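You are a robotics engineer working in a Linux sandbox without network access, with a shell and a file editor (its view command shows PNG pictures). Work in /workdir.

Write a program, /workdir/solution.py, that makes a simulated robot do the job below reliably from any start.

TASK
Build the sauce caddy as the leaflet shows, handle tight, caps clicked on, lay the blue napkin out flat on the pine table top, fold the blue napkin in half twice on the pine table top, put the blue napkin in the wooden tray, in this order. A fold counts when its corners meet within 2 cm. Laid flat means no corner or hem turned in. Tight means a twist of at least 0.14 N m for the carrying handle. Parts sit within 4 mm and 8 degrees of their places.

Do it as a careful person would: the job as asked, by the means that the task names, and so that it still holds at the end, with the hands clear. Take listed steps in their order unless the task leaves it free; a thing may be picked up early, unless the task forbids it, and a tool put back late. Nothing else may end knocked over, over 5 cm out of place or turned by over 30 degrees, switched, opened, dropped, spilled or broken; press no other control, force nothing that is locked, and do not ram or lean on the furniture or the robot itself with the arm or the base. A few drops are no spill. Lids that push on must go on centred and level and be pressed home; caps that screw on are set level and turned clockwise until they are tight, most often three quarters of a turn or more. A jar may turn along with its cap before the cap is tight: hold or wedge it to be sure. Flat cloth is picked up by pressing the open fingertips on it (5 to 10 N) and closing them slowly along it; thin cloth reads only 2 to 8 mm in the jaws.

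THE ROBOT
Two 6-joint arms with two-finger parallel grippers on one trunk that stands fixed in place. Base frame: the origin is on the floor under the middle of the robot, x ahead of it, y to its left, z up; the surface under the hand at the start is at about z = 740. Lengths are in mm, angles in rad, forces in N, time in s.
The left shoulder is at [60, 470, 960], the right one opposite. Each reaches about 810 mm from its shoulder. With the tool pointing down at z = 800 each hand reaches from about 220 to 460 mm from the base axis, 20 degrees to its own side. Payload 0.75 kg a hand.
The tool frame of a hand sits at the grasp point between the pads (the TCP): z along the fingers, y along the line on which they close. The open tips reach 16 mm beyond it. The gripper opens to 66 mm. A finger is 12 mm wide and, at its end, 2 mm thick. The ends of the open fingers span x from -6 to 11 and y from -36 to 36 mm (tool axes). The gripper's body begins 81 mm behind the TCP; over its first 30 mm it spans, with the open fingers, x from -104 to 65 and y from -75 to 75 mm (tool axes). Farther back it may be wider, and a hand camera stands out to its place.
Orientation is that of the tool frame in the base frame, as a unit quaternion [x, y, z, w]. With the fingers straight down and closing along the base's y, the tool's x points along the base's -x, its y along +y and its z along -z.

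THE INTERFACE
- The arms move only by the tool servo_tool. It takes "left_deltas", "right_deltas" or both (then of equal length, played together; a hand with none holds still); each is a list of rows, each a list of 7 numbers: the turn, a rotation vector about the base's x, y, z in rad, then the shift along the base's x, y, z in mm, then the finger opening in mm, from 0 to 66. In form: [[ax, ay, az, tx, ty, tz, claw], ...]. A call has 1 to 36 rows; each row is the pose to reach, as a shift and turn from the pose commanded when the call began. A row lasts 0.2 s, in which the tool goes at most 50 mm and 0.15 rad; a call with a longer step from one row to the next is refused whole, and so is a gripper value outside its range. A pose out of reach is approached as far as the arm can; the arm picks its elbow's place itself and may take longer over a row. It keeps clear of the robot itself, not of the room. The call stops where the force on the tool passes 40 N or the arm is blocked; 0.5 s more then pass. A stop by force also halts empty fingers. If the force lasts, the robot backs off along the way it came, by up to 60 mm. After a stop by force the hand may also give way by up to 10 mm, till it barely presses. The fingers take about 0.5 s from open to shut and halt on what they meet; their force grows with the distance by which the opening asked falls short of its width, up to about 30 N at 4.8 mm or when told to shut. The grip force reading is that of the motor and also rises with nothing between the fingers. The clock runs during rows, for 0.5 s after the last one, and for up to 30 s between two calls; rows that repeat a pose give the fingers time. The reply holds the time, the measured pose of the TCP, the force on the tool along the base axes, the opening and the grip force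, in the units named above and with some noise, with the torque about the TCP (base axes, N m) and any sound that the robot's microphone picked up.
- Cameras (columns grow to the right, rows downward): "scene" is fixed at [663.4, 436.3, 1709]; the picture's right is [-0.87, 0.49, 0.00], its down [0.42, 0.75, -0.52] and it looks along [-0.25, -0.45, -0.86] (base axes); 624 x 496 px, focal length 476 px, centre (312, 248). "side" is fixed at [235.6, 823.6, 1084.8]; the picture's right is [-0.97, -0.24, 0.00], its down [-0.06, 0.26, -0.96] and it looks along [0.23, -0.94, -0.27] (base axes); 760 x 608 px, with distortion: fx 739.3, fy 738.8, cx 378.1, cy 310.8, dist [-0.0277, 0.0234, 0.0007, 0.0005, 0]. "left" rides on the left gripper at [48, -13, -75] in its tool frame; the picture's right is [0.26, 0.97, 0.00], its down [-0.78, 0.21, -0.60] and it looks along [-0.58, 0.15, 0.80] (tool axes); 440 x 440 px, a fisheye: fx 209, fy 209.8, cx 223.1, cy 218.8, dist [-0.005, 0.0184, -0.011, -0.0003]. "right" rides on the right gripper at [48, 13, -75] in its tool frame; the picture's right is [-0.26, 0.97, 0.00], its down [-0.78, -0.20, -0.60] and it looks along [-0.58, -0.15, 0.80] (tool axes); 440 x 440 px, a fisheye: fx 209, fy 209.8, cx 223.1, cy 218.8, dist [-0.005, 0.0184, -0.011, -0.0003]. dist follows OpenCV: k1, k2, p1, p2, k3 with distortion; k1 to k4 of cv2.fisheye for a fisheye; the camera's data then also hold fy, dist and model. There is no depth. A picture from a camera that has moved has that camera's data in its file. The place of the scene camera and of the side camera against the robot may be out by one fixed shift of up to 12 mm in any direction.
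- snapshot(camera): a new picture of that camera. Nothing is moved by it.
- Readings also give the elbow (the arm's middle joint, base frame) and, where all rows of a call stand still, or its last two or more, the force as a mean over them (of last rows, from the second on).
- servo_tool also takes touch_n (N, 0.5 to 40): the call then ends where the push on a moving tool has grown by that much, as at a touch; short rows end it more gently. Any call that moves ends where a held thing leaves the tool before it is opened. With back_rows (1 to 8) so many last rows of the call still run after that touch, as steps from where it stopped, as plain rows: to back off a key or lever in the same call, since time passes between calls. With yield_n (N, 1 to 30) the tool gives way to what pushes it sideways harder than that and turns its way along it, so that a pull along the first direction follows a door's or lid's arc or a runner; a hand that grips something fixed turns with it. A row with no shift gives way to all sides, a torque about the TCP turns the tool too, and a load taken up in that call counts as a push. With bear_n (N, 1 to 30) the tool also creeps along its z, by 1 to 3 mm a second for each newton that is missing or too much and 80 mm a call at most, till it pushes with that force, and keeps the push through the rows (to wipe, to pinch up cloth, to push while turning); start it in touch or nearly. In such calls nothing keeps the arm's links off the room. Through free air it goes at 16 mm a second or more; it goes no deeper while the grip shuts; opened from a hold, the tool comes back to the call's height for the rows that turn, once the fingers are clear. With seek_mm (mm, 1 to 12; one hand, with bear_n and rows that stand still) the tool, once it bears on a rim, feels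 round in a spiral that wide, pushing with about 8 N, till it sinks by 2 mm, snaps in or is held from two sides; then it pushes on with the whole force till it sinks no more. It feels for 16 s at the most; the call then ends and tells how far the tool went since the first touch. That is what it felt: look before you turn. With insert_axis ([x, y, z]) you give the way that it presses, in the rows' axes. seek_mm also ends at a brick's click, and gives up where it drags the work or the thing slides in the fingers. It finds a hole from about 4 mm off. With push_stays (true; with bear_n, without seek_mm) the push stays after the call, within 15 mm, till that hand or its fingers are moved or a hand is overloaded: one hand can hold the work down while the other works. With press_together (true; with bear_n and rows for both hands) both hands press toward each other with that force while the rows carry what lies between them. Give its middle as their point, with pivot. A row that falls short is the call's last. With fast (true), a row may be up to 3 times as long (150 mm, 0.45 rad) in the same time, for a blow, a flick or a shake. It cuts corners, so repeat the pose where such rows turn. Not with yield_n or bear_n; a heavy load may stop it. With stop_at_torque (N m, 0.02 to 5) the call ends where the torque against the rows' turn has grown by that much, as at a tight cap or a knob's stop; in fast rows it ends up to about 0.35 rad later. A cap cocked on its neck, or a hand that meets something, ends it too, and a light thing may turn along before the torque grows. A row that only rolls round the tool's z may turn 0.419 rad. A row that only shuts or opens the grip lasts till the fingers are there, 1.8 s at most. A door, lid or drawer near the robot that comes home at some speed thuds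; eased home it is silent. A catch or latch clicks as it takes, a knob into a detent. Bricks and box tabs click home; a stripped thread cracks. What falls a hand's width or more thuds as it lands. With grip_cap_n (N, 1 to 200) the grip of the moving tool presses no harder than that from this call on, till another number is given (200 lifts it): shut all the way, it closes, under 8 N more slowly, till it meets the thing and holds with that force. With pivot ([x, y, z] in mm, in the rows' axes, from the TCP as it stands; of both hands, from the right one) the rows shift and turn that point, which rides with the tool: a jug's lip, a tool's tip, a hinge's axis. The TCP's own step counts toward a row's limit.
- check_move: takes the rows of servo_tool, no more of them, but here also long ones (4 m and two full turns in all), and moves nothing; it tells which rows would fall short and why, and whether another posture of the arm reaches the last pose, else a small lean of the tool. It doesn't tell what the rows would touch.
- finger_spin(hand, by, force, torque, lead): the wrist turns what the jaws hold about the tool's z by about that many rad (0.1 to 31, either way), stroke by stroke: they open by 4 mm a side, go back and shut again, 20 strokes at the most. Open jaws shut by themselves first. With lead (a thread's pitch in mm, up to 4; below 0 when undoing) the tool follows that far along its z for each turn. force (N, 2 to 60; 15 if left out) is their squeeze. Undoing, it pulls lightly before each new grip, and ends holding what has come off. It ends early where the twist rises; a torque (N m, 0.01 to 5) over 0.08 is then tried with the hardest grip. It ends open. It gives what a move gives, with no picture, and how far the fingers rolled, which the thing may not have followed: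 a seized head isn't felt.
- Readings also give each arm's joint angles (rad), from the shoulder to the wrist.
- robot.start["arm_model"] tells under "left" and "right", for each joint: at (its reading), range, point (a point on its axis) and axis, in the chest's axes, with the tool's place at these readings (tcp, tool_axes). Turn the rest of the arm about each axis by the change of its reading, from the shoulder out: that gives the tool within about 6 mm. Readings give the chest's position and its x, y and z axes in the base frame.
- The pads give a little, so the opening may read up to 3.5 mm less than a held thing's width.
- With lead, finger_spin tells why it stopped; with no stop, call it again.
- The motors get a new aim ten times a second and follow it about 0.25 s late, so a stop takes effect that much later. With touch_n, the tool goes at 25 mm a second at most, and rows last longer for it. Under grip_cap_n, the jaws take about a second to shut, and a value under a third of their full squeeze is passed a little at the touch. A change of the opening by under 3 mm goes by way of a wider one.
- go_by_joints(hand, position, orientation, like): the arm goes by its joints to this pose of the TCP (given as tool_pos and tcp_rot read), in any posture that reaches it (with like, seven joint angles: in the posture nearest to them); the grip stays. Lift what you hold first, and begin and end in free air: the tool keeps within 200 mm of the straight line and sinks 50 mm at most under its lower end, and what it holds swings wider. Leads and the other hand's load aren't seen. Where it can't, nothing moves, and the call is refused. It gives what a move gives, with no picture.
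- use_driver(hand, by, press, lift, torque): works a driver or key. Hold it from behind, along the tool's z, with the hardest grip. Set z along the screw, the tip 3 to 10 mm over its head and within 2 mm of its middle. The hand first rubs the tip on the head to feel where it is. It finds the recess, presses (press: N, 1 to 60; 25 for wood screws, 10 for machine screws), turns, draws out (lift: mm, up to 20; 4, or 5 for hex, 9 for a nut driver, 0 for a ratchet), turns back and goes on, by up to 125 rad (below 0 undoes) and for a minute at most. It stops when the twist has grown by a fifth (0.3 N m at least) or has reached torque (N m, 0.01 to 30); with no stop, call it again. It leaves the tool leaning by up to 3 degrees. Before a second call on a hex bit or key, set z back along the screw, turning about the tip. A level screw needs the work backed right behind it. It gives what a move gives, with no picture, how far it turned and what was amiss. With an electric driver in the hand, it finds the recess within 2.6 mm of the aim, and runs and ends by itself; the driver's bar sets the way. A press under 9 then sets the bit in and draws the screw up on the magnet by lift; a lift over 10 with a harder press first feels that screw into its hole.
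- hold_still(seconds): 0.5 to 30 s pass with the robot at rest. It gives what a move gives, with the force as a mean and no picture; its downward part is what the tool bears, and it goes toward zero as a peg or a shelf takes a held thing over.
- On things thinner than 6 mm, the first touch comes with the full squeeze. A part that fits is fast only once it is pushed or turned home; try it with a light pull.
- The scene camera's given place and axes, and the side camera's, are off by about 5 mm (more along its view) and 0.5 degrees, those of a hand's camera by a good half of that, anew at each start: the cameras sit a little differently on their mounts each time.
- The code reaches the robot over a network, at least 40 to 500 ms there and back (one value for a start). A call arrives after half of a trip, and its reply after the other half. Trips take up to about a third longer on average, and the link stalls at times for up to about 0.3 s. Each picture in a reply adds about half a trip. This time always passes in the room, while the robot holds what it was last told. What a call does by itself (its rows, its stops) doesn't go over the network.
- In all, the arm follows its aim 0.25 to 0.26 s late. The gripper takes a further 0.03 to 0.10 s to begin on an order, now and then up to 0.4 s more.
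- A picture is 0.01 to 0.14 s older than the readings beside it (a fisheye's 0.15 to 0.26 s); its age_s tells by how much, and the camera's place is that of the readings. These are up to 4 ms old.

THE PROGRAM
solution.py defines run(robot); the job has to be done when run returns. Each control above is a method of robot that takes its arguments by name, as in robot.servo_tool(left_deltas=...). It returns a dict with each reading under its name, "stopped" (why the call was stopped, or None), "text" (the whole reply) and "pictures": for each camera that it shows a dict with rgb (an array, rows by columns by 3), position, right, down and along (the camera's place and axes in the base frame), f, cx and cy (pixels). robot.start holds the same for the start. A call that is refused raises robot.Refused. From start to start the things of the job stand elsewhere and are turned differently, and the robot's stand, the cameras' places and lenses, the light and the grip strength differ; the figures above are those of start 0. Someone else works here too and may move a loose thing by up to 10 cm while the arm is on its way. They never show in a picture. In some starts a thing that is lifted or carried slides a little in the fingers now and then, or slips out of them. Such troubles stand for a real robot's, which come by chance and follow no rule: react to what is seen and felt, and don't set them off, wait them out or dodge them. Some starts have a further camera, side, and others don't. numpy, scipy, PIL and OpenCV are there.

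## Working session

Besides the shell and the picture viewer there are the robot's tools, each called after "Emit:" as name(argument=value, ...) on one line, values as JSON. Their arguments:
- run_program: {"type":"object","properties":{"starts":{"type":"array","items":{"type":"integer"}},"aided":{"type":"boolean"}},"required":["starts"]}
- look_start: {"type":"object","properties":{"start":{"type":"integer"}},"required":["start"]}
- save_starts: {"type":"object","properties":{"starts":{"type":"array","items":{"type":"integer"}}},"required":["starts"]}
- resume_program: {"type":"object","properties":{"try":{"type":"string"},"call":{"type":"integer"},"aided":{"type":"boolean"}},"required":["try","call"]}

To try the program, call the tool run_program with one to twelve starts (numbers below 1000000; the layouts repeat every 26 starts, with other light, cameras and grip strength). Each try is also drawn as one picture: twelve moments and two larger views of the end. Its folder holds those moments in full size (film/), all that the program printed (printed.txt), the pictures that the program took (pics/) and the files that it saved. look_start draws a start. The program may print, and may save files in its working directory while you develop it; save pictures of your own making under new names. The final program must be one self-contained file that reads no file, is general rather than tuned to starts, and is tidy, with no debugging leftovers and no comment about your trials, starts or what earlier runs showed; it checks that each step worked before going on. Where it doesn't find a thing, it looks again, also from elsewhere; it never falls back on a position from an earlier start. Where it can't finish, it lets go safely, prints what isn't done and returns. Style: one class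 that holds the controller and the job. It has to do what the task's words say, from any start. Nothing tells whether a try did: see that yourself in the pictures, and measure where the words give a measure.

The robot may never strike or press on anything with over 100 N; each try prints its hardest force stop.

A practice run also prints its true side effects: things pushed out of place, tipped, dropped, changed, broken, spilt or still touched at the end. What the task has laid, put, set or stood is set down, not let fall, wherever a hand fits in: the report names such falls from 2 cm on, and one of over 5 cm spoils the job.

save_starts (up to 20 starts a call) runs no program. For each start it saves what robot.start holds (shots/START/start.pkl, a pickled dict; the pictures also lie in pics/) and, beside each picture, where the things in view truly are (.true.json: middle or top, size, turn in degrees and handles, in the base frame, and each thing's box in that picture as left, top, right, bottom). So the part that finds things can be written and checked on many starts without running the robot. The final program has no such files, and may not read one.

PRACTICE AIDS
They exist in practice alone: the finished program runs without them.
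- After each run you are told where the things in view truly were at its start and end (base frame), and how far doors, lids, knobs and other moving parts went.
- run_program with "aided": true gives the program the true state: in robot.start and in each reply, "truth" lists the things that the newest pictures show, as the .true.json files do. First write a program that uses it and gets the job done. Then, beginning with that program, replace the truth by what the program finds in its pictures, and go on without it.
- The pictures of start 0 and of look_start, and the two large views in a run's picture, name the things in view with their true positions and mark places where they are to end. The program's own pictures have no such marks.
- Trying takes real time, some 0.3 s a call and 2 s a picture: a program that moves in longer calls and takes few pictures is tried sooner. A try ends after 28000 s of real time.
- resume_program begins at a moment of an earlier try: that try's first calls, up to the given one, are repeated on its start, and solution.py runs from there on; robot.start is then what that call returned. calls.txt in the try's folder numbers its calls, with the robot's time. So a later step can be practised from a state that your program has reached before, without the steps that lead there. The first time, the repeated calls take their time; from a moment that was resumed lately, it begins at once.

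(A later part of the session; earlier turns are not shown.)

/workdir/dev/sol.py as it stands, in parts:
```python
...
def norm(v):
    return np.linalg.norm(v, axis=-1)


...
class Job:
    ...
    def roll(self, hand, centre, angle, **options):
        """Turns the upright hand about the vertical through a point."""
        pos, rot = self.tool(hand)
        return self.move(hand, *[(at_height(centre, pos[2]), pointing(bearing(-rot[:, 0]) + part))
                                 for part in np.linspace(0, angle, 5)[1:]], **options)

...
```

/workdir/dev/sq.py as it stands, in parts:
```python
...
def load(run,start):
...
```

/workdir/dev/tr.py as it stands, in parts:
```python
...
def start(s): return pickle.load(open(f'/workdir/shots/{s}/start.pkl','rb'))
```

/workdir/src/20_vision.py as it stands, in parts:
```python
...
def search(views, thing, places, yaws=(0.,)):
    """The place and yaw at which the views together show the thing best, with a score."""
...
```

```bash
cd /workdir/dev; sed -n '/def fold_across/,/def swivel/p;/def fold(/,/def swivel/p' src_bak9/85_napkin.py | head -70; for d in ../runs/077_start*; do echo == $d; sed -n '/STEP fold_across/,/STEP fold_along/p' $d/log.txt | grep "HANG [lsto]" | head -4| sed "s/, /,/g; s/  */ /g; s/\[('.*)\] tips/tips/; s/np.float64//g; s/Fy.* g/g/; s/ t[0-9]* HANG//" | cut -c1-160; done
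```

```text
    def fold(self, corners, width, lead):
        """Gathers the cloth up along its middle, so that it hangs in two halves, and lays it down so."""
        def ways(*stations):
            return {hand: [(np.array([x, self.bench[1] + SIDE[hand] * self.span() / 2, TABLE + z]), rot_y(lean) @ rot)
                           for x, z, lean in stations] for hand, rot in rots.items()}

        spots = {hand: gather_spot(corners, SIDE[hand], width, lead) for hand in HANDS}
        if not self.hover(spots):
            return False
        self.look('left');self.look('right')
        if not self.gather(spots):
            return False
        self.hang('held')
        rots = {hand: rot_z(-bearing(spot.across)) @ spot.rot for hand, spot in spots.items()}
        if not (self.lift(HANDS, 120, .5) and self.lead(ways((340, 165, 0), (240, 160, .05)), .5, rest=2)):
            return False
        self.tauten()
        if not self.lead(ways((250, 122, .3), (330, 70, .65), (400, 26, .65), (420, 13, .6)), .4):
            return False
        self.hang('down')
        self.release(HANDS, {hand: np.r_[0, 0, 0, -FAR / 2] for hand in HANDS})
        self.hang('off')
        self.napkin = self.bench
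        return True

    def swivel(self, corners):
    def fold_across(self, corners):
        return self.fold(corners, *P['f1'])

    def fold_along(self, corners):
        if np.ptp(corners[:, 1]) > np.ptp(corners[:, 0]):
            self.swivel(corners)
            corners = quadrangle(self.view_napkin())
        return self.fold(corners, *P['f2'])

    def view_in_tray(self):
        """The napkin's outline if it lies wholly in the tray, else None."""
        view, tray = self.find_tray()[-1], self.things['tray']
        outline = cloth_outline([view], tray.pos + UP * 10, 250, 250, 2)
        self.draw('tray', [view], outline)
        if outline is None or abs((outline - tray.pos) @ tray.rot).max() > BOX['tray'][0] - 4:
            return None
        return outline

    def put_napkin_away(self):
        """Goes from step to step as each is seen to have worked, and back if the napkin is upset."""
        steps = [(self.fold_across, FLAT), (self.fold_along, HALVED), (self.draw_into_tray, HALVED)]
        self.heap = np.zeros((0, 3))
        for _ in range(5):
            self.steps_done = 1
            corners, size = self.lay_flat(), (FLAT, FLAT)
            self.steps_done = 2
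            for _ in range(8):
                step, length = steps[self.steps_done - 2]
                self.say('STEP', step.__name__)
                step(corners)
                self.give_up_hold()
                stowed = self.view_in_tray() if step == self.draw_into_tray else None
                outline = self.view_napkin() if stowed is None else stowed
                corners = quadrangle(outline)
                self.say('FLAW', flaw(outline, HALVED, length), sides_of(corners).round())
                if flaw(outline, HALVED, length) < 40 and (step != self.draw_into_tray or stowed is not None):
                    self.steps_done, size = self.steps_done + 1, (HALVED, length)
                elif flaw(outline, *size) > 13:
                    break
                if self.steps_done == len(STEPS):
                    return
        raise RuntimeError('the napkin would not stay neatly folded')

    # ------------------------------------------------------------ the job
== ../runs/077_start112
== ../runs/077_start138
== ../runs/077_start164
164 landed [[568,-140,741],[278,-154,741],[258,137,741],[549,149,747]] [] tips [406. 127. 741.] [ 426. -129. 743.] span 257.0 g 55.7 55.9
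166 shut [[551,-147,741],[316,-157,741],[278,134,741],[536,147,747]] [] tips [408. 127. 741.] [ 425. -126. 743.] span 253.3 g 1.8 2.3
174 taut [[241,-166,769],[191,-127,802],[237,113,775],[248,121,772]] tips [236. 112. 902.] [ 240. -150. 902.] span 262.3 g 1.8 2.2
179 off [[289,-173,744],[302,-117,742],[292,115,742],[291,122,741]] tips [438. 115. 851.] [ 435. -153. 850.] span 267.8 g 30.3 30.4
== ../runs/077_start190
188 landed [[555,-151,741],[263,-152,741],[258,130,741],[545,136,753]] [] tips [408. 117. 743.] [ 413. -137. 741.] span 253.9 g 56.0 55.9
190 shut [[531,-154,741],[291,-154,741],[288,138,741],[503,135,753]] [] tips [408. 116. 743.] [ 415. -136. 741.] span 251.9 g 2.4 2.2
198 taut [[241,-168,792],[252,-147,772],[252,136,784],[265,119,791]] tips [239. 116. 902.] [ 239. -150. 901.] span 265.3 g 2.4 2.2
203 off [[308,-162,744],[290,-147,741],[310,142,741],[325,117,741]] tips [439. 116. 850.] [ 436. -154. 851.] span 270.4 g 30.3 29.9
== ../runs/077_start216
173 landed [[581,-170,741],[303,-192,741],[292,94,741],[575,89,747]] [] tips [438. 77. 743.] [ 444. -171. 741.] span 248.1 g 55.9 56.0
175 shut [[564,-175,741],[329,-193,741],[322,99,741],[543,97,747]] [] tips [438. 77. 743.] [ 443. -169. 741.] span 245.3 g 2.3 8.3
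183 taut [[220,-156,781],[210,-147,810],[225,114,786],[248,121,783]] tips [237. 109. 903.] [ 242. -147. 902.] span 256.4 g 2.3 2.1
188 off [[295,-157,759],[315,-120,741],[312,120,750],[309,124,741]] tips [438. 112. 851.] [ 432. -152. 852.] span 264.3 g 30.1 30.2
== ../runs/077_start242
== ../runs/077_start268
202 landed [[552,126,743],[537,-153,741],[257,-157,748],[262,134,741]] [] tips [410. 117. 741.] [ 404. -138. 743.] span 255.5 g 56.1 56.1
204 shut [[543,125,742],[519,-157,741],[283,-164,747],[275,129,741]] [] tips [410. 117. 741.] [ 405. -138. 743.] span 254.8 g 10.1 10.1
213 taut [[241,136,772],[246,-145,781],[229,-165,787],[236,123,773]] tips [236. 129. 902.] [ 237. -146. 903.] span 274.4 g 2.0 2.2
218 off [[304,127,741],[308,-151,743],[307,-177,750],[289,114,741]] tips [439. 120. 851.] [ 437. -161. 850.] span 280.8 g 30.5 30.5
== ../runs/077_start294
180 landed [[516,105,741],[513,-178,741],[232,-168,728],[267,88,741]] [] tips [381. 91. 743.] [ 379. -155. 742.] span 246.1 g 56.3 55.7
182 shut [[504,111,741],[490,-185,741],[234,-166,738],[293,87,741]] [] tips [380. 90. 743.] [ 380. -157. 741.] span 246.7 g 9.5 2.2
190 taut [[232,129,785],[231,-161,787],[240,-143,758],[243,116,807]] tips [234. 119. 900.] [ 240. -145. 899.] span 264.5 g 2.6 2.1
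195 off [[329,124,757],[305,-164,746],[276,-146,741],[319,126,741]] tips [439. 116. 851.] [ 433. -155. 851.] span 270.5 g 30.4 30.2
== ../runs/077_start34
196 landed [[564,-173,743],[274,-167,750],[276,127,742],[560,116,741]] [] tips [424. 101. 743.] [ 420. -152. 743.] span 253.3 g 55.9 55.9
198 shut [[548,-177,742],[289,-165,750],[297,130,742],[549,115,741]] [] tips [422. 99. 743.] [ 421. -152. 742.] span 251.5 g 8.7 2.1
206 taut [[243,-163,770],[225,-156,772],[224,133,771],[234,124,772]] tips [238. 119. 902.] [ 240. -149. 902.] span 267.6 g 1.9 2.1
211 off [[293,-167,742],[291,-160,752],[288,132,752],[307,112,746]] tips [440. 118. 850.] [ 434. -155. 851.] span 273.9 g 29.9 30.1
== ../runs/077_start60
195 landed [[278,137,750],[266,-154,741],[555,-155,741],[558,120,754]] [] tips [420. 111. 743.] [ 407. -132. 741.] span 243.5 g 55.6 55.7
197 shut [[305,137,750],[294,-156,741],[551,-157,741],[540,129,755]] [] tips [419. 109. 743.] [ 406. -132. 742.] span 241.5 g 2.1 1.7
205 taut [[222,125,791],[239,-163,785],[248,-151,753],[256,129,776]] tips [238. 118. 902.] [ 240. -145. 901.] span 263.9 g 2.1 1.6
210 off [[314,118,756],[311,-170,742],[283,-159,741],[304,130,741]] tips [440. 116. 850.] [ 432. -155. 852.] span 271.2 g 30.2 29.8
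== ../runs/077_start8
176 landed [[520,-148,741],[235,-142,738],[234,139,741],[514,145,751]] [] tips [383. 117. 742.] [ 382. -133. 740.] span 249.9 g 56.1 55.5
178 shut [[492,-157,741],[264,-145,741],[265,143,741],[493,139,747]] [] tips [382. 115. 743.] [ 381. -131. 741.] span 246.2 g 2.5 2.2
186 taut [[244,-154,773],[237,-161,785],[230,115,772],[261,125,788]] tips [240. 111. 901.] [ 243. -148. 901.] span 259.4 g 2.3 2.0
191 off [[293,-163,742],[303,-164,741],[295,118,741],[362,91,742]] tips [438. 114. 851.] [ 431. -153. 849.] span 267.1 g 29.6 29.7
== ../runs/077_start86
179 landed [[537,-167,741],[250,-161,751],[236,117,746],[524,124,746]] [] tips [382. 99. 743.] [ 398. -156. 741.] span 255.7 g 55.8 55.6
181 shut [[517,-171,741],[272,-162,751],[261,120,746],[501,125,747]] [] tips [382. 99. 742.] [ 397. -156. 741.] span 255.9 g 2.8 2.3
189 taut [[217,-166,771],[222,-133,776],[221,139,785],[247,123,757]] tips [236. 123. 902.] [ 239. -151. 899.] span 273.3 g 2.5 2.1
194 off [[292,-177,743],[300,-142,752],[309,133,741],[378,60,741]] tips [438. 119. 852.] [ 433. -159. 851.] span 278.1 g 30.5 30.0
```

```bash
cd /workdir/dev; for s in 8 34 86 112 138 164 190 242; do echo == $s; sed -n '/STEP fold_across/,/STEP fold_along/p' ../runs/079_start$s/log.txt | grep "HANG [thd]\|SHUT\|LANDED\|AIM\|FREE" | sed "s/, /,/g; s/  */ /g; s/\[('.*)\] tips/tips/; s/np.float64//g; s/Fy.* g/g/; s/ t[0-9]* HANG//" | cut -c1-160; done; python3 - <<'E'
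import pickle,glob,numpy as np
for s in list(range(0,40,2)):
    d=pickle.load(open(f'/workdir/shots/{s}/start.pkl','rb'));p=d['pictures']
    print(s,np.round(p['scene']['position']),round(p['scene']['f']),np.round(p['side']['position']) if 'side' in p else '',end=' | ')
E
sed -n '/def look(/,/def calibrate\|def survey/p' ../src/60_seeing.py
```

```text
== 8
171 t362 AIM left [-1.1 5.8 0. ] -5.3 dip 0.03 27.0 0.0
172 t362 AIM right [2.2 3.5 0. ] 3.9 dip 0.03 27.0 0.0
177 t370 LANDED {'left': [-0.6,-1.5,2.0,0.031],'right': [-1.0,1.0,-0.8,0.032]}
178 t377 SHUT {'left': [15.1,-4.7,1.8,0.192],'right': [12.7,1.0,-0.7,0.187]}
184 taut [[264,-169,802],[271,-160,1094],[270,139,1081],[277,116,793]] [] tips [ 270. 130. 1069.] [ 268. -156. 1074.] span 286.5 g 1.6 1.7
187 half [[312,-167,744],[484,-162,886],[483,128,880],[314,118,751]] [] tips [485. 119. 867.] [ 485. -161. 868.] span 279.9 g 1.6 1.7
190 t398 FREE 0.82 292.0
198 down [[312,-168,740],[326,-163,767],[323,126,761],[313,117,751]] tips [326. 118. 747.] [ 328. -162. 748.] span 279.6 g 1.6 1.7
== 34
169 t350 AIM left [-2.2 2.7 0. ] -3.4 dip 0.03 27.0 0.0
170 t350 AIM right [-0.2 -3.3 0. ] -2.5 dip 0.03 27.0 0.0
175 t358 LANDED {'left': [-0.3,-0.1,0.8,0.029],'right': [1.6,2.4,1.4,0.029]}
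176 t365 SHUT {'left': [14.5,-0.3,0.4,0.183],'right': [16.2,3.1,1.7,0.184]}
179 t369 AIM right [ 6.2 10.4 0. ] 11.9 dip 0.05 34.0 0.0
183 t375 LANDED {'right': [3.9,3.3,1.8,0.051]}
184 t378 SHUT {'right': [26.6,3.4,1.4,0.256]}
187 t382 AIM right [2.7 1.2 0. ] 2.7 dip -0.0 41.0 0.0
191 t388 LANDED {'right': [4.7,3.8,2.1,-0.005]}
192 t396 SHUT {'right': [29.6,4.1,2.6,0.238]}
197 taut [[246,-176,831],[268,-156,1077],[272,128,1077],[282,67,790]] [] tips [ 271. 123. 1067.] [ 269. -153. 1078.] span 276.1 g 1.7 2.0
200 half [[364,-210,748],[481,-159,864],[484,124,876],[315,76,741]] [] tips [484. 118. 867.] [ 482. -157. 867.] span 275.3 g 1.7 2.0
203 t414 FREE 0.64 294.0
211 down [[320,-216,742],[354,-206,745],[337,77,757],[327,71,741]] tips [338. 71. 747.] [ 356. -205. 747.] span 276.3 g 1.7 2.0
== 86
195 t485 AIM left [ 7. -6.2 0. ] 9.3 dip 0.03 27.0 0.0
196 t485 AIM right [-3.7 3.4 0. ] 0.3 dip 0.03 27.0 0.0
201 t494 LANDED {'left': [1.7,-4.8,12.9,0.028],'right': [1.1,1.3,0.7,0.026]}
202 t497 SHUT {'left': [19.8,-3.1,9.9,0.202],'right': [16.0,3.8,0.8,0.18]}
205 t501 AIM left [-2.9 -7.3 0. ] 2.3 dip 0.05 34.0 0.0
209 t506 LANDED {'left': [-0.3,3.7,18.2,0.049]}
213 t510 SHUT {'left': [-0.0,3.3,17.9,0.048]}
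216 t514 AIM left [-1.3 -1.7 0. ] 0.1 dip 0.0 41.0 0.0
220 t521 LANDED {'left': [0.2,-2.3,2.0,0.003]}
222 t532 SHUT {'left': [41.3,2.3,4.1,0.412]}
227 taut [[252,142,854],[298,-109,811],[279,-169,1085],[263,112,1048]] [] tips [ 268. 117. 1080.] [ 271. -148. 1072.] span 265.4 g 1.7 1.9
230 half [[373,137,748],[341,-120,741],[489,-172,878],[479,108,833]] [] tips [483. 112. 866.] [ 484. -152. 867.] span 264.0 g 1.7 1.8
233 t551 FREE 0.8 260.0
236 half [[378,147,748],[341,-126,741],[488,-170,878],[478,109,834]] [] tips [483. 113. 867.] [ 483. -151. 868.] span 264.2 g 1.7 1.8
239 t564 FREE 0.78 276.0
247 down [[373,156,741],[337,-129,741],[362,-140,760],[388,132,745]] tips [391. 143. 748.] [ 361. -121. 748.] span 265.4 g 1.7 1.8
== 112
174 t394 AIM left [-0.7 -4.4 0. ] 2.4 dip 0.03 27.0 0.0
175 t394 AIM right [-1.5 -4.1 0. ] -4.1 dip 0.03 27.0 0.0
180 t403 LANDED {'left': [0.3,-0.2,1.0,0.032],'right': [2.5,1.9,0.0,0.031]}
181 t411 SHUT {'left': [15.0,-2.6,1.2,0.193],'right': [16.5,3.0,0.3,0.196]}
186 taut [[269,116,801],[294,-160,807],[271,-156,1071],[271,134,1064]] [] tips [ 272. 123. 1066.] [ 270. -153. 1072.] span 276.4 g 1.8 2.3
189 half [[322,120,744],[313,-164,741],[484,-161,864],[481,130,863]] [] tips [483. 119. 866.] [ 485. -158. 867.] span 276.4 g 1.8 2.3
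192 t430 FREE 0.84 289.0
200 down [[317,123,740],[315,-163,741],[327,-160,746],[332,129,746]] tips [335. 117. 749.] [ 329. -159. 747.] span 275.9 g 1.8 2.3
== 138
168 t348 AIM left [-3.2 4.8 0. ] -5.6 dip 0.03 27.0 0.0
169 t348 AIM right [-3.7 1.3 0. ] -1.5 dip 0.03 27.0 0.0
174 t356 LANDED {'left': [0.6,-0.4,0.7,0.028],'right': [1.8,-0.1,0.1,0.031]}
175 t364 SHUT {'left': [16.6,-1.8,0.8,0.189],'right': [18.2,-0.3,0.7,0.19]}
180 taut [[265,-167,794],[259,-148,1069],[270,125,1071],[283,121,792]] [] tips [ 269. 120. 1072.] [ 270. -156. 1073.] span 275.7 g 1.5 1.2
183 half [[312,-165,751],[470,-148,860],[483,122,865],[313,124,741]] [] tips [483. 117. 866.] [ 484. -157. 867.] span 273.9 g 1.5 1.2
186 t381 FREE 0.9 290.0
194 down [[304,-169,741],[311,-159,742],[325,122,746],[306,121,740]] tips [325. 118. 747.] [ 322. -159. 747.] span 276.3 g 1.5 1.2
== 164
168 t345 AIM left [-3.5 7.3 0. ] -7.3 dip 0.03 27.0 0.0
169 t345 AIM right [-4. -1.2 0. ] -3.4 dip 0.03 27.0 0.0
174 t352 LANDED {'left': [0.9,-0.9,0.5,0.029],'right': [1.0,1.2,0.9,0.03]}
175 t355 SHUT {'left': [17.5,0.1,0.6,0.188],'right': [18.1,3.3,0.8,0.198]}
178 t359 AIM right [-1.5 11.4 0. ] 8.0 dip 0.05 34.0 0.0
182 t364 LANDED {'right': [2.3,3.1,1.3,0.052]}
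183 t368 SHUT {'right': [25.2,5.6,0.8,0.259]}
186 t372 AIM right [4.2 4.4 0. ] 6.1 dip 0.0 41.0 0.0
190 t377 LANDED {'right': [3.5,3.2,1.2,0.001]}
191 t380 SHUT {'right': [27.3,7.2,1.8,0.238]}
197 taut [[264,-188,833],[260,-155,1071],[271,127,1071],[276,95,809]] [] tips [ 272. 126. 1069.] [ 268. -155. 1081.] span 281.3 g 1.9 1.8
200 half [[345,-178,751],[472,-157,855],[481,120,870],[342,108,750]] [] tips [483. 118. 868.] [ 484. -159. 866.] span 277.6 g 1.9 1.8
203 t401 FREE 0.85 290.0
211 down [[324,-180,744],[334,-171,743],[356,107,753],[344,108,747]] tips [358. 105. 751.] [ 349. -174. 747.] span 279.6 g 1.9 1.8
== 190
178 t372 AIM left [-0.8 7.5 0. ] -5.8 dip 0.03 27.0 0.0
179 t372 AIM right [5. 2.2 0. ] 5.1 dip 0.03 27.0 0.0
187 t384 LANDED {'left': [6.7,-6.8,1.7,0.031],'right': [2.5,2.6,0.7,0.03]}
188 t386 SHUT {'left': [23.7,-9.9,1.2,0.186],'right': [20.4,2.9,0.5,0.194]}
191 t390 AIM left [ 7.6 -4.5 0. ] 8.6 dip 0.05 34.0 0.0
196 t397 LANDED {'left': [-0.4,0.9,1.1,0.051]}
197 t400 SHUT {'left': [22.7,-2.4,2.6,0.263]}
203 taut [[266,-167,805],[271,-153,1069],[270,141,1075],[281,120,795]] [] tips [ 269. 133. 1075.] [ 268. -158. 1069.] span 291.0 g 1.5 1.9
206 half [[329,-174,749],[484,-155,865],[483,129,865],[315,114,741]] [] tips [484. 121. 866.] [ 484. -161. 867.] span 281.9 g 1.8 1.8
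209 t421 FREE 0.87 294.0
217 down [[323,-175,748],[335,-165,747],[328,118,747],[315,114,741]] tips [329. 110. 748.] [ 336. -172. 747.] span 282.1 g 1.8 1.8
== 242
170 t412 AIM left [-0.7 4.8 0. ] -4.1 dip 0.03 27.0 0.0
171 t412 AIM right [1.6 1.6 0. ] 2.2 dip 0.03 27.0 0.0
178 t426 LANDED {'left': [2.8,-2.9,1.6,0.034],'right': [0.5,1.1,-0.6,0.03]}
179 t433 SHUT {'left': [19.3,-8.5,1.6,0.195],'right': [16.4,-0.9,-0.1,0.191]}
184 taut [[284,-156,798],[273,-154,1088],[269,139,1082],[266,131,791]] [] tips [ 267. 122. 1069.] [ 270. -156. 1076.] span 277.2 g 1.8 1.6
187 half [[305,-150,750],[485,-156,875],[479,136,880],[311,139,749]] [] tips [482. 118. 868.] [ 485. -159. 864.] span 276.5 g 1.8 1.6
190 t453 FREE 0.77 290.0
198 down [[313,-149,746],[320,-142,758],[320,150,759],[299,139,749]] tips [323. 132. 746.] [ 321. -146. 746.] span 278.1 g 1.8 1.6
0 [ 663.  436. 1709.] 476 [ 236.  824. 1085.] | 2 [ 154. -869. 1496.] 538 [ 321.  839. 1202.] | 4 [ 140. -722. 1520.] 530 [-188. 1499. 1569.] | 6 [ 305.  730. 1563.] 453 [ 147. 1260. 1182.] | 8 [  61.  529. 1629.] 496 [ 109.  884. 1099.] | 10 [ 229.  834. 1439.] 554 [-338. 1438. 1584.] | 12 [ 170.  699. 1422.] 507 [ 142. -860. 1166.] | 14 [ 148. -804. 1446.] 551 [ 234.  909. 1070.] | 16 [  58. -837. 1492.] 595 [-163. 1303. 1483.] | 18 [ 570.  756. 1444.] 581 [ -12.  772. 1209.] | 20 [ 177.  986. 1379.] 592 [-722. -982. 1502.] | 22 [ 114.  725. 1617.] 466 [   93. -1004.  1184.] | 24 [ 740.  490. 1734.] 512 [  75. 1264. 1206.] | 26 [ -17. -805. 1396.] 530 [ 114.  760. 1185.] | 28 [ 603.  507. 1674.] 446 [ 108.  795. 1199.] | 30 [ 423. -654. 1655.] 428 [ -45.  257. 2149.] | 32 [ 130. -890. 1444.] 616 [  67. 1158. 1446.] | 34 [ 784. -606. 1532.] 506 [ 211. -887. 1143.] | 36 [ 726.  542. 1719.] 543 [ -21.  867. 1158.] | 38 [ 234. -700.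 1511.] 541 [  -79. -1594.  1158.] |     def look(self, name):
        """Takes a picture; the view's pose follows the calibration."""
        picture = self.call('snapshot', camera=name)['pictures'][name]
        camera, rgb = self.cameras[name], np.asarray(picture['rgb'])
        if camera.pine is None:
            camera.pine = pine_colour(rgb)
        view = Record(
            name=name, fisheye=picture.get('model') == 'fisheye',
            focal=np.array([picture['f'], picture.get('fy', picture['f'])]),
            centre=np.array([picture['cx'], picture['cy']]),
            dist=np.array(picture.get('dist', [0] * 5), float),
            smooth=cv2.GaussianBlur(rgb, (0, 0), .7), maps=colour_maps(rgb, camera.pine),
            free=np.full(rgb.shape[:2], 255, np.uint8))
        if name in HANDS:
            joints = inverse(name, *compose(self.camera_pose(picture), invert(camera.mount)),
                             self.joints(name)[3])
            flex = unknown([.001] * 3 + [.3] * 3)
            view.unknowns = [camera.error, self.arms[name].error, flex]
            view.hand = Record(unknowns=view.unknowns[1:], gap=self.gap(name),
                               pose=lambda: displaced(self.tool(name, joints), flex.value))
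            view.pose = lambda: displaced(compose(view.hand.pose(), camera.mount), camera.error.value)
        else:
            view.unknowns = [camera.error]
            view.pose = lambda: displaced(camera.mount, camera.error.value)
        self.refresh(view)
        return view

    def refresh(self, view):
        """Brings a view's pose up to date; masks the hand's own fingers and the leaflet's print."""
        view.pos, view.rot = view.pose()
        view.free[:] = 0 if view.name in HANDS else 255
        if view.name in HANDS:
            pos, rot = view.hand.pos, view.hand.rot = view.hand.pose()
            cv2.circle(view.free, view.centre.astype(int).tolist(), int(1.08 * view.focal[0]), 255, -1)
            view.free[int(view.centre[1] + .65 * view.focal[1]):] = 0
            for piece in finger_pieces(view.hand.gap):
                blank_out(view.free, project(view, piece @ rot.T + pos), 2)
        view.open = np.minimum(view.free, 255 - view.maps['dark'])
        view.real = view.open.copy()
        leaflet = self.things['leaflet']
        if leaflet.pos is not None:
            slope = np.array([LEAFLET_LEAN, 0, LEAFLET_HEIGHT])
            face = np.array([[slope * t + (0, y * (LEAFLET_HALF + 5), 0) for y in np.linspace(-1, 1, 7)]
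                             for t in np.linspace(0, 1, 5)]) @ leaflet.rot.T + leaflet.pos
            for i, k in product(range(4), range(6)):
                patch = face[i:i + 2, k:k + 2].reshape(4, 3)
                if ((patch - view.pos) @ view.rot[:, 2]).min() > 0:
                    blank_out(view.real, project(view, patch), 1)

    def add_thing(self, name, kind, colour, base=None, offset=()):
        self.things[name] = Record(name=name, kind=kind, colour=colour, pos=None, rot=np.eye(3),
                                   base=self.things.get(base), offset=np.array(offset, float),
                                   fitted=False, fall=0.)

    def scan(self, views, thing, near=None, radius=0.):
        """Searches for a standing thing, near a place or all over the table; gives score and pose."""
        coarse = {'table': 30, 'leaflet': 16, 'tray': 12, 'caddy': 10}.get(thing.kind, 6)
        yaws = {'leaflet': np.arange(-.35, .36, .07), 'tray': np.arange(8) * np.pi / 16,
                'caddy': np.arange(8) * np.pi / 16}.get(thing.kind, [0.])
        if near is not None:
            places = grid(at_height(near, TABLE), radius, radius, coarse)
        elif thing.kind == 'table':
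            places = grid((570, 0, TABLE), 150, 390, coarse)
        elif thing.kind == 'leaflet':
            places = grid(self.things['table'].pos + (80, 0, 0), 112, 496, coarse)
        else:
            places = grid(self.things['table'].pos, *BOX['table'][:2], coarse)
        if thing.kind not in ('table', 'leaflet') and self.things['leaflet'].pos is not None:
            local = (places - self.things['leaflet'].pos) @ self.things['leaflet'].rot
            places = places[(local[:, 0] < 0) | (abs(local[:, 1]) > LEAFLET_HALF)]
        _, pos, yaw = search(views, thing, places, yaws)
        score, pos, yaw = search(views, thing, grid(pos, coarse, coarse, coarse / 4),
                                 yaw + np.linspace(-.09, .09, 7) if len(yaws) > 1 else yaws)
        return score, (pos, rot_z(yaw))

    def find_all(self, views):
        for thing in self.things.values():
            thing.score, pose = self.scan(views, thing)
            thing.pos, thing.rot = pose if thing.score > .25 or thing.kind == 'table' else (None, pose[1])
            if thing.kind == 'leaflet':
                for view in views:
                    self.refresh(view)

    def calibrate(self, views, sightings, noise):
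```

```bash
cd /workdir/dev; for d in ../runs/07[89]_start*; do awk '/STEP fold_across/{exit} /NAP view/{n=$0} /FLAW/{if(s){print "  ->",n,$4,$5,$6,$7,$8;s=0}; f=n" "$4" "$5$6$7$8} /> smooth_corners/{if(!s)print FILENAME,f;s=1}' $d/log.txt; done | python3 -c "
import sys,re,numpy as np
for l in sys.stdin:
    C=np.array(eval(re.search(r'\[\[.*?\]\]',l)[0]),float);n=lambda v:np.linalg.norm(v,axis=-1)
    print(l.split()[0][8:-8].ljust(13),'z',(C[:,2]-741).astype(int),'s',n(C-np.roll(C,1,0)).round().astype(int),re.sub(r'(\.\d)\d+',r'\1',l[l.index('open'):].strip()))
"; sed -n '/def measure(/,/def recheck/p' ../src/60_seeing.py; grep -n "corner" ../src/20_vision.py
```

```text
079_start112  z [ 0 16  0  4] s [285 281 287 285] open 95 757.0 [] 10.1 [289.2.2.2.]
              z [ 0 14  0  5] s [292 280 293 291] open 97 755.0 [] 9.6 [279. 282. 296. 288.]
079_start138  z [0 0 2 1] s [288 275 283 290] open 96 753.0 [] 9.6 [285.2.2.2.]
              z [0 0 1 1] s [290 291 288 293] open 96 748.0 [] 6.8 [282. 283. 284. 291.]
079_start164  z [0 0 0 0] s [267 257 291 279] open 96 753.0 [] 14.0 [285.2.2.2.]
              z [0 1 0 0] s [287 288 288 290] open 96 747.0 [] 11.5 [283. 284. 288. 277.]
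079_start190  z [0 0 2 8] s [285 266 281 290] open 96 755.0 [] 14.8 [289.2.2.2.]
              z [0 0 1 7] s [288 283 281 287] open 97 753.0 [] 12.3 [282. 287. 290. 277.]
079_start242  z [0 0 6 0] s [286 278 283 277] open 97 752.0 [] 14.4 [279.2.2.2.]
              z [0 0 3 0] s [291 289 289 284] open 96 750.0 [] 9.5 [279. 285. 293. 281.]
079_start294  z [0 0 0 4] s [274 290 288 280] open 95 751.0 [] 12.5 [282.2.2.2.]
079_start34   z [0 7 2 2] s [277 288 284 285] open 97 754.0 [] 9.8 [282.2.2.2.]
              z [3 6 2 2] s [282 289 294 294] open 98 751.0 [] 5.2 [285. 284. 292. 287.]
079_start8    z [1 9 9 0] s [289 285 289 276] open 97 753.0 [] 14.8 [286.2.2.2.]
              z [0 9 5 0] s [288 290 287 288] open 98 750.0 [] 8.3 [287. 281. 290. 288.]
079_start86   z [ 0 12  0  0] s [276 283 275 282] open 94 753.0 [] 15.2 [276.2.2.2.]
              z [ 0  9  0 -2] s [278 287 284 282] open 95 751.0 [] 18.7 [275. 284. 295. 283.]
    def measure(self, views, thing, sigma, frame=None, reaches=(8, 5, 3, 2, 2)):
        """Fits a thing, with all that is fitted to it, to its edges; gives the share found in place."""
        change, parts = loosen(thing, sigma, frame), {thing.name: thing}
        for part in self.things.values():
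            if part.fitted and part.base.name in parts:
                parts[part.name] = part
                part.unknowns = [change]
                part.pose = lambda part=part: compose(part.base.pose(), (part.offset, np.eye(3)))
                part.pos, part.rot = part.pose()
        sights = [(self.isolate(view, part), part) for view, part in product(views, parts.values())]
        for reach in reaches:
            sightings = [s for view, part in sights for s in self.edges(view, part, reach)]
            adjust(sightings, [change], .5 * reach)
        found = sum((abs(misfit(s)) < 1.2).sum() for s in sightings)
        return found / (sum(s.expected for s in sightings) + 5)

    def isolate(self, view, thing):
        """A copy of the view in which things that hide this one, or look like it, are masked."""
        view = Record(**{**vars(view), 'free': view.free.copy()})
        for other in self.things.values():
            if other is thing or other.pos is None or other.kind in ('table', 'leaflet'):
                continue
            hull = hull_points(other)
            alike = other.colour == thing.colour and thing.kind != 'handle'
            hides = other.kind in PROFILE and (
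                thing.pos is None or thing.kind not in PROFILE or other.pos[2] > thing.pos[2] + 60
                or (hull[:, 2].max() > thing.pos[2]
                    and norm((other.pos - view.pos)[:2]) < norm((thing.pos - view.pos)[:2])))
            if (alike or hides) and ((hull - view.pos) @ view.rot[:, 2]).min() > 0:
                blank_out(view.free, project(view, hull), 2)
        view.open, view.real = np.minimum(view.open, view.free), np.minimum(view.real, view.free)
        return view

    def recheck(self, views, thing):
267:    if thing.kind == 'corner':
```

```bash
cd /workdir/dev; cp -r ../src src_bak10; cat ed.py; cat traced.txt | tr '\n' ' '; cat smoke.py; cat keys.py
```

```text
import glob
def rep(a,b,n=1):
    fs=[f for f in glob.glob('/workdir/src/*.py') if a in open(f).read()]
    assert len(fs)==1,(fs,a[:80]);s=open(fs[0]).read();assert n==0 or s.count(a)==n,(s.count(a),a[:80])
    open(fs[0],'w').write(s.replace(a,b))
def span(a,z,b):
    """replace from the start of a up to (not including) z"""
    fs=[f for f in glob.glob('/workdir/src/*.py') if a in open(f).read()]
    assert len(fs)==1,(fs,a[:80]);s=open(fs[0]).read();assert s.count(a)==1,a
    i=s.index(a);k=len(s) if z is None else s.index(z,i+len(a))
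    open(fs[0],'w').write(s[:i]+b+s[k:])
def fn(b):
    """replace the function or method of the same name"""
    import re
    m=re.search(r'^( *)def (\w+)\(',b,re.M);ind,name=m.groups();a=f'\n{ind}def {name}('
    fs=[f for f in glob.glob('/workdir/src/*.py') if a in open(f).read()];assert len(fs)==1,(fs,name)
    s=open(fs[0]).read();i=s.index(a)+1
    e=re.search(r'\n\n+(?= {0,%d}\S)|\n*\Z'%len(ind),s[i:])
    open(fs[0],'w').write(s[:i]+b.strip('\n')+s[i+e.start():])
route way_up examine pick set_down look_at fit lower locate seated pinch spread trail hover fold take_by_tip give_up_hold make_room free_hands swivel take  smooth_corners """smoke.py RUN : plays solution.py against a recorded run till they part"""
import sys,os,runpy,tempfile
from replay import *
d=tempfile.mkdtemp();rb=Replay('/workdir/runs/'+sys.argv[1],int(sys.argv[2]) if len(sys.argv)>2 else None);os.chdir(d)
try:runpy.run_path('/workdir/solution.py')['run'](rb)
except End as e:print('parted at',e)
if os.path.exists('log.txt'):print(''.join(open('log.txt').readlines()[-4:]))
import pickle,sys,json
S=[8+26*k for k in range(12)];K={}
for i,s in enumerate(S):
    st=pickle.load(open(f'/workdir/shots/{s}/start.pkl','rb'))
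    K[int(round(st['left_tool_pos'][0]*10))]=sys.argv[1][i%len(sys.argv[1])]
    if len(sys.argv)>2:
        j=json.load(open(f'/workdir/shots/{s}/pics/000_scene.true.json'));j=j if isinstance(j,list) else j['things']
        print(s,'side' in st['pictures'],st['left_tool_pos'],[t.get('own_corners') for t in j if 'napkin' in t['name']],[t['centre'] for t in j if 'leaf' in t['name']])
assert len(K)==12
print('KEYS=',K)
```

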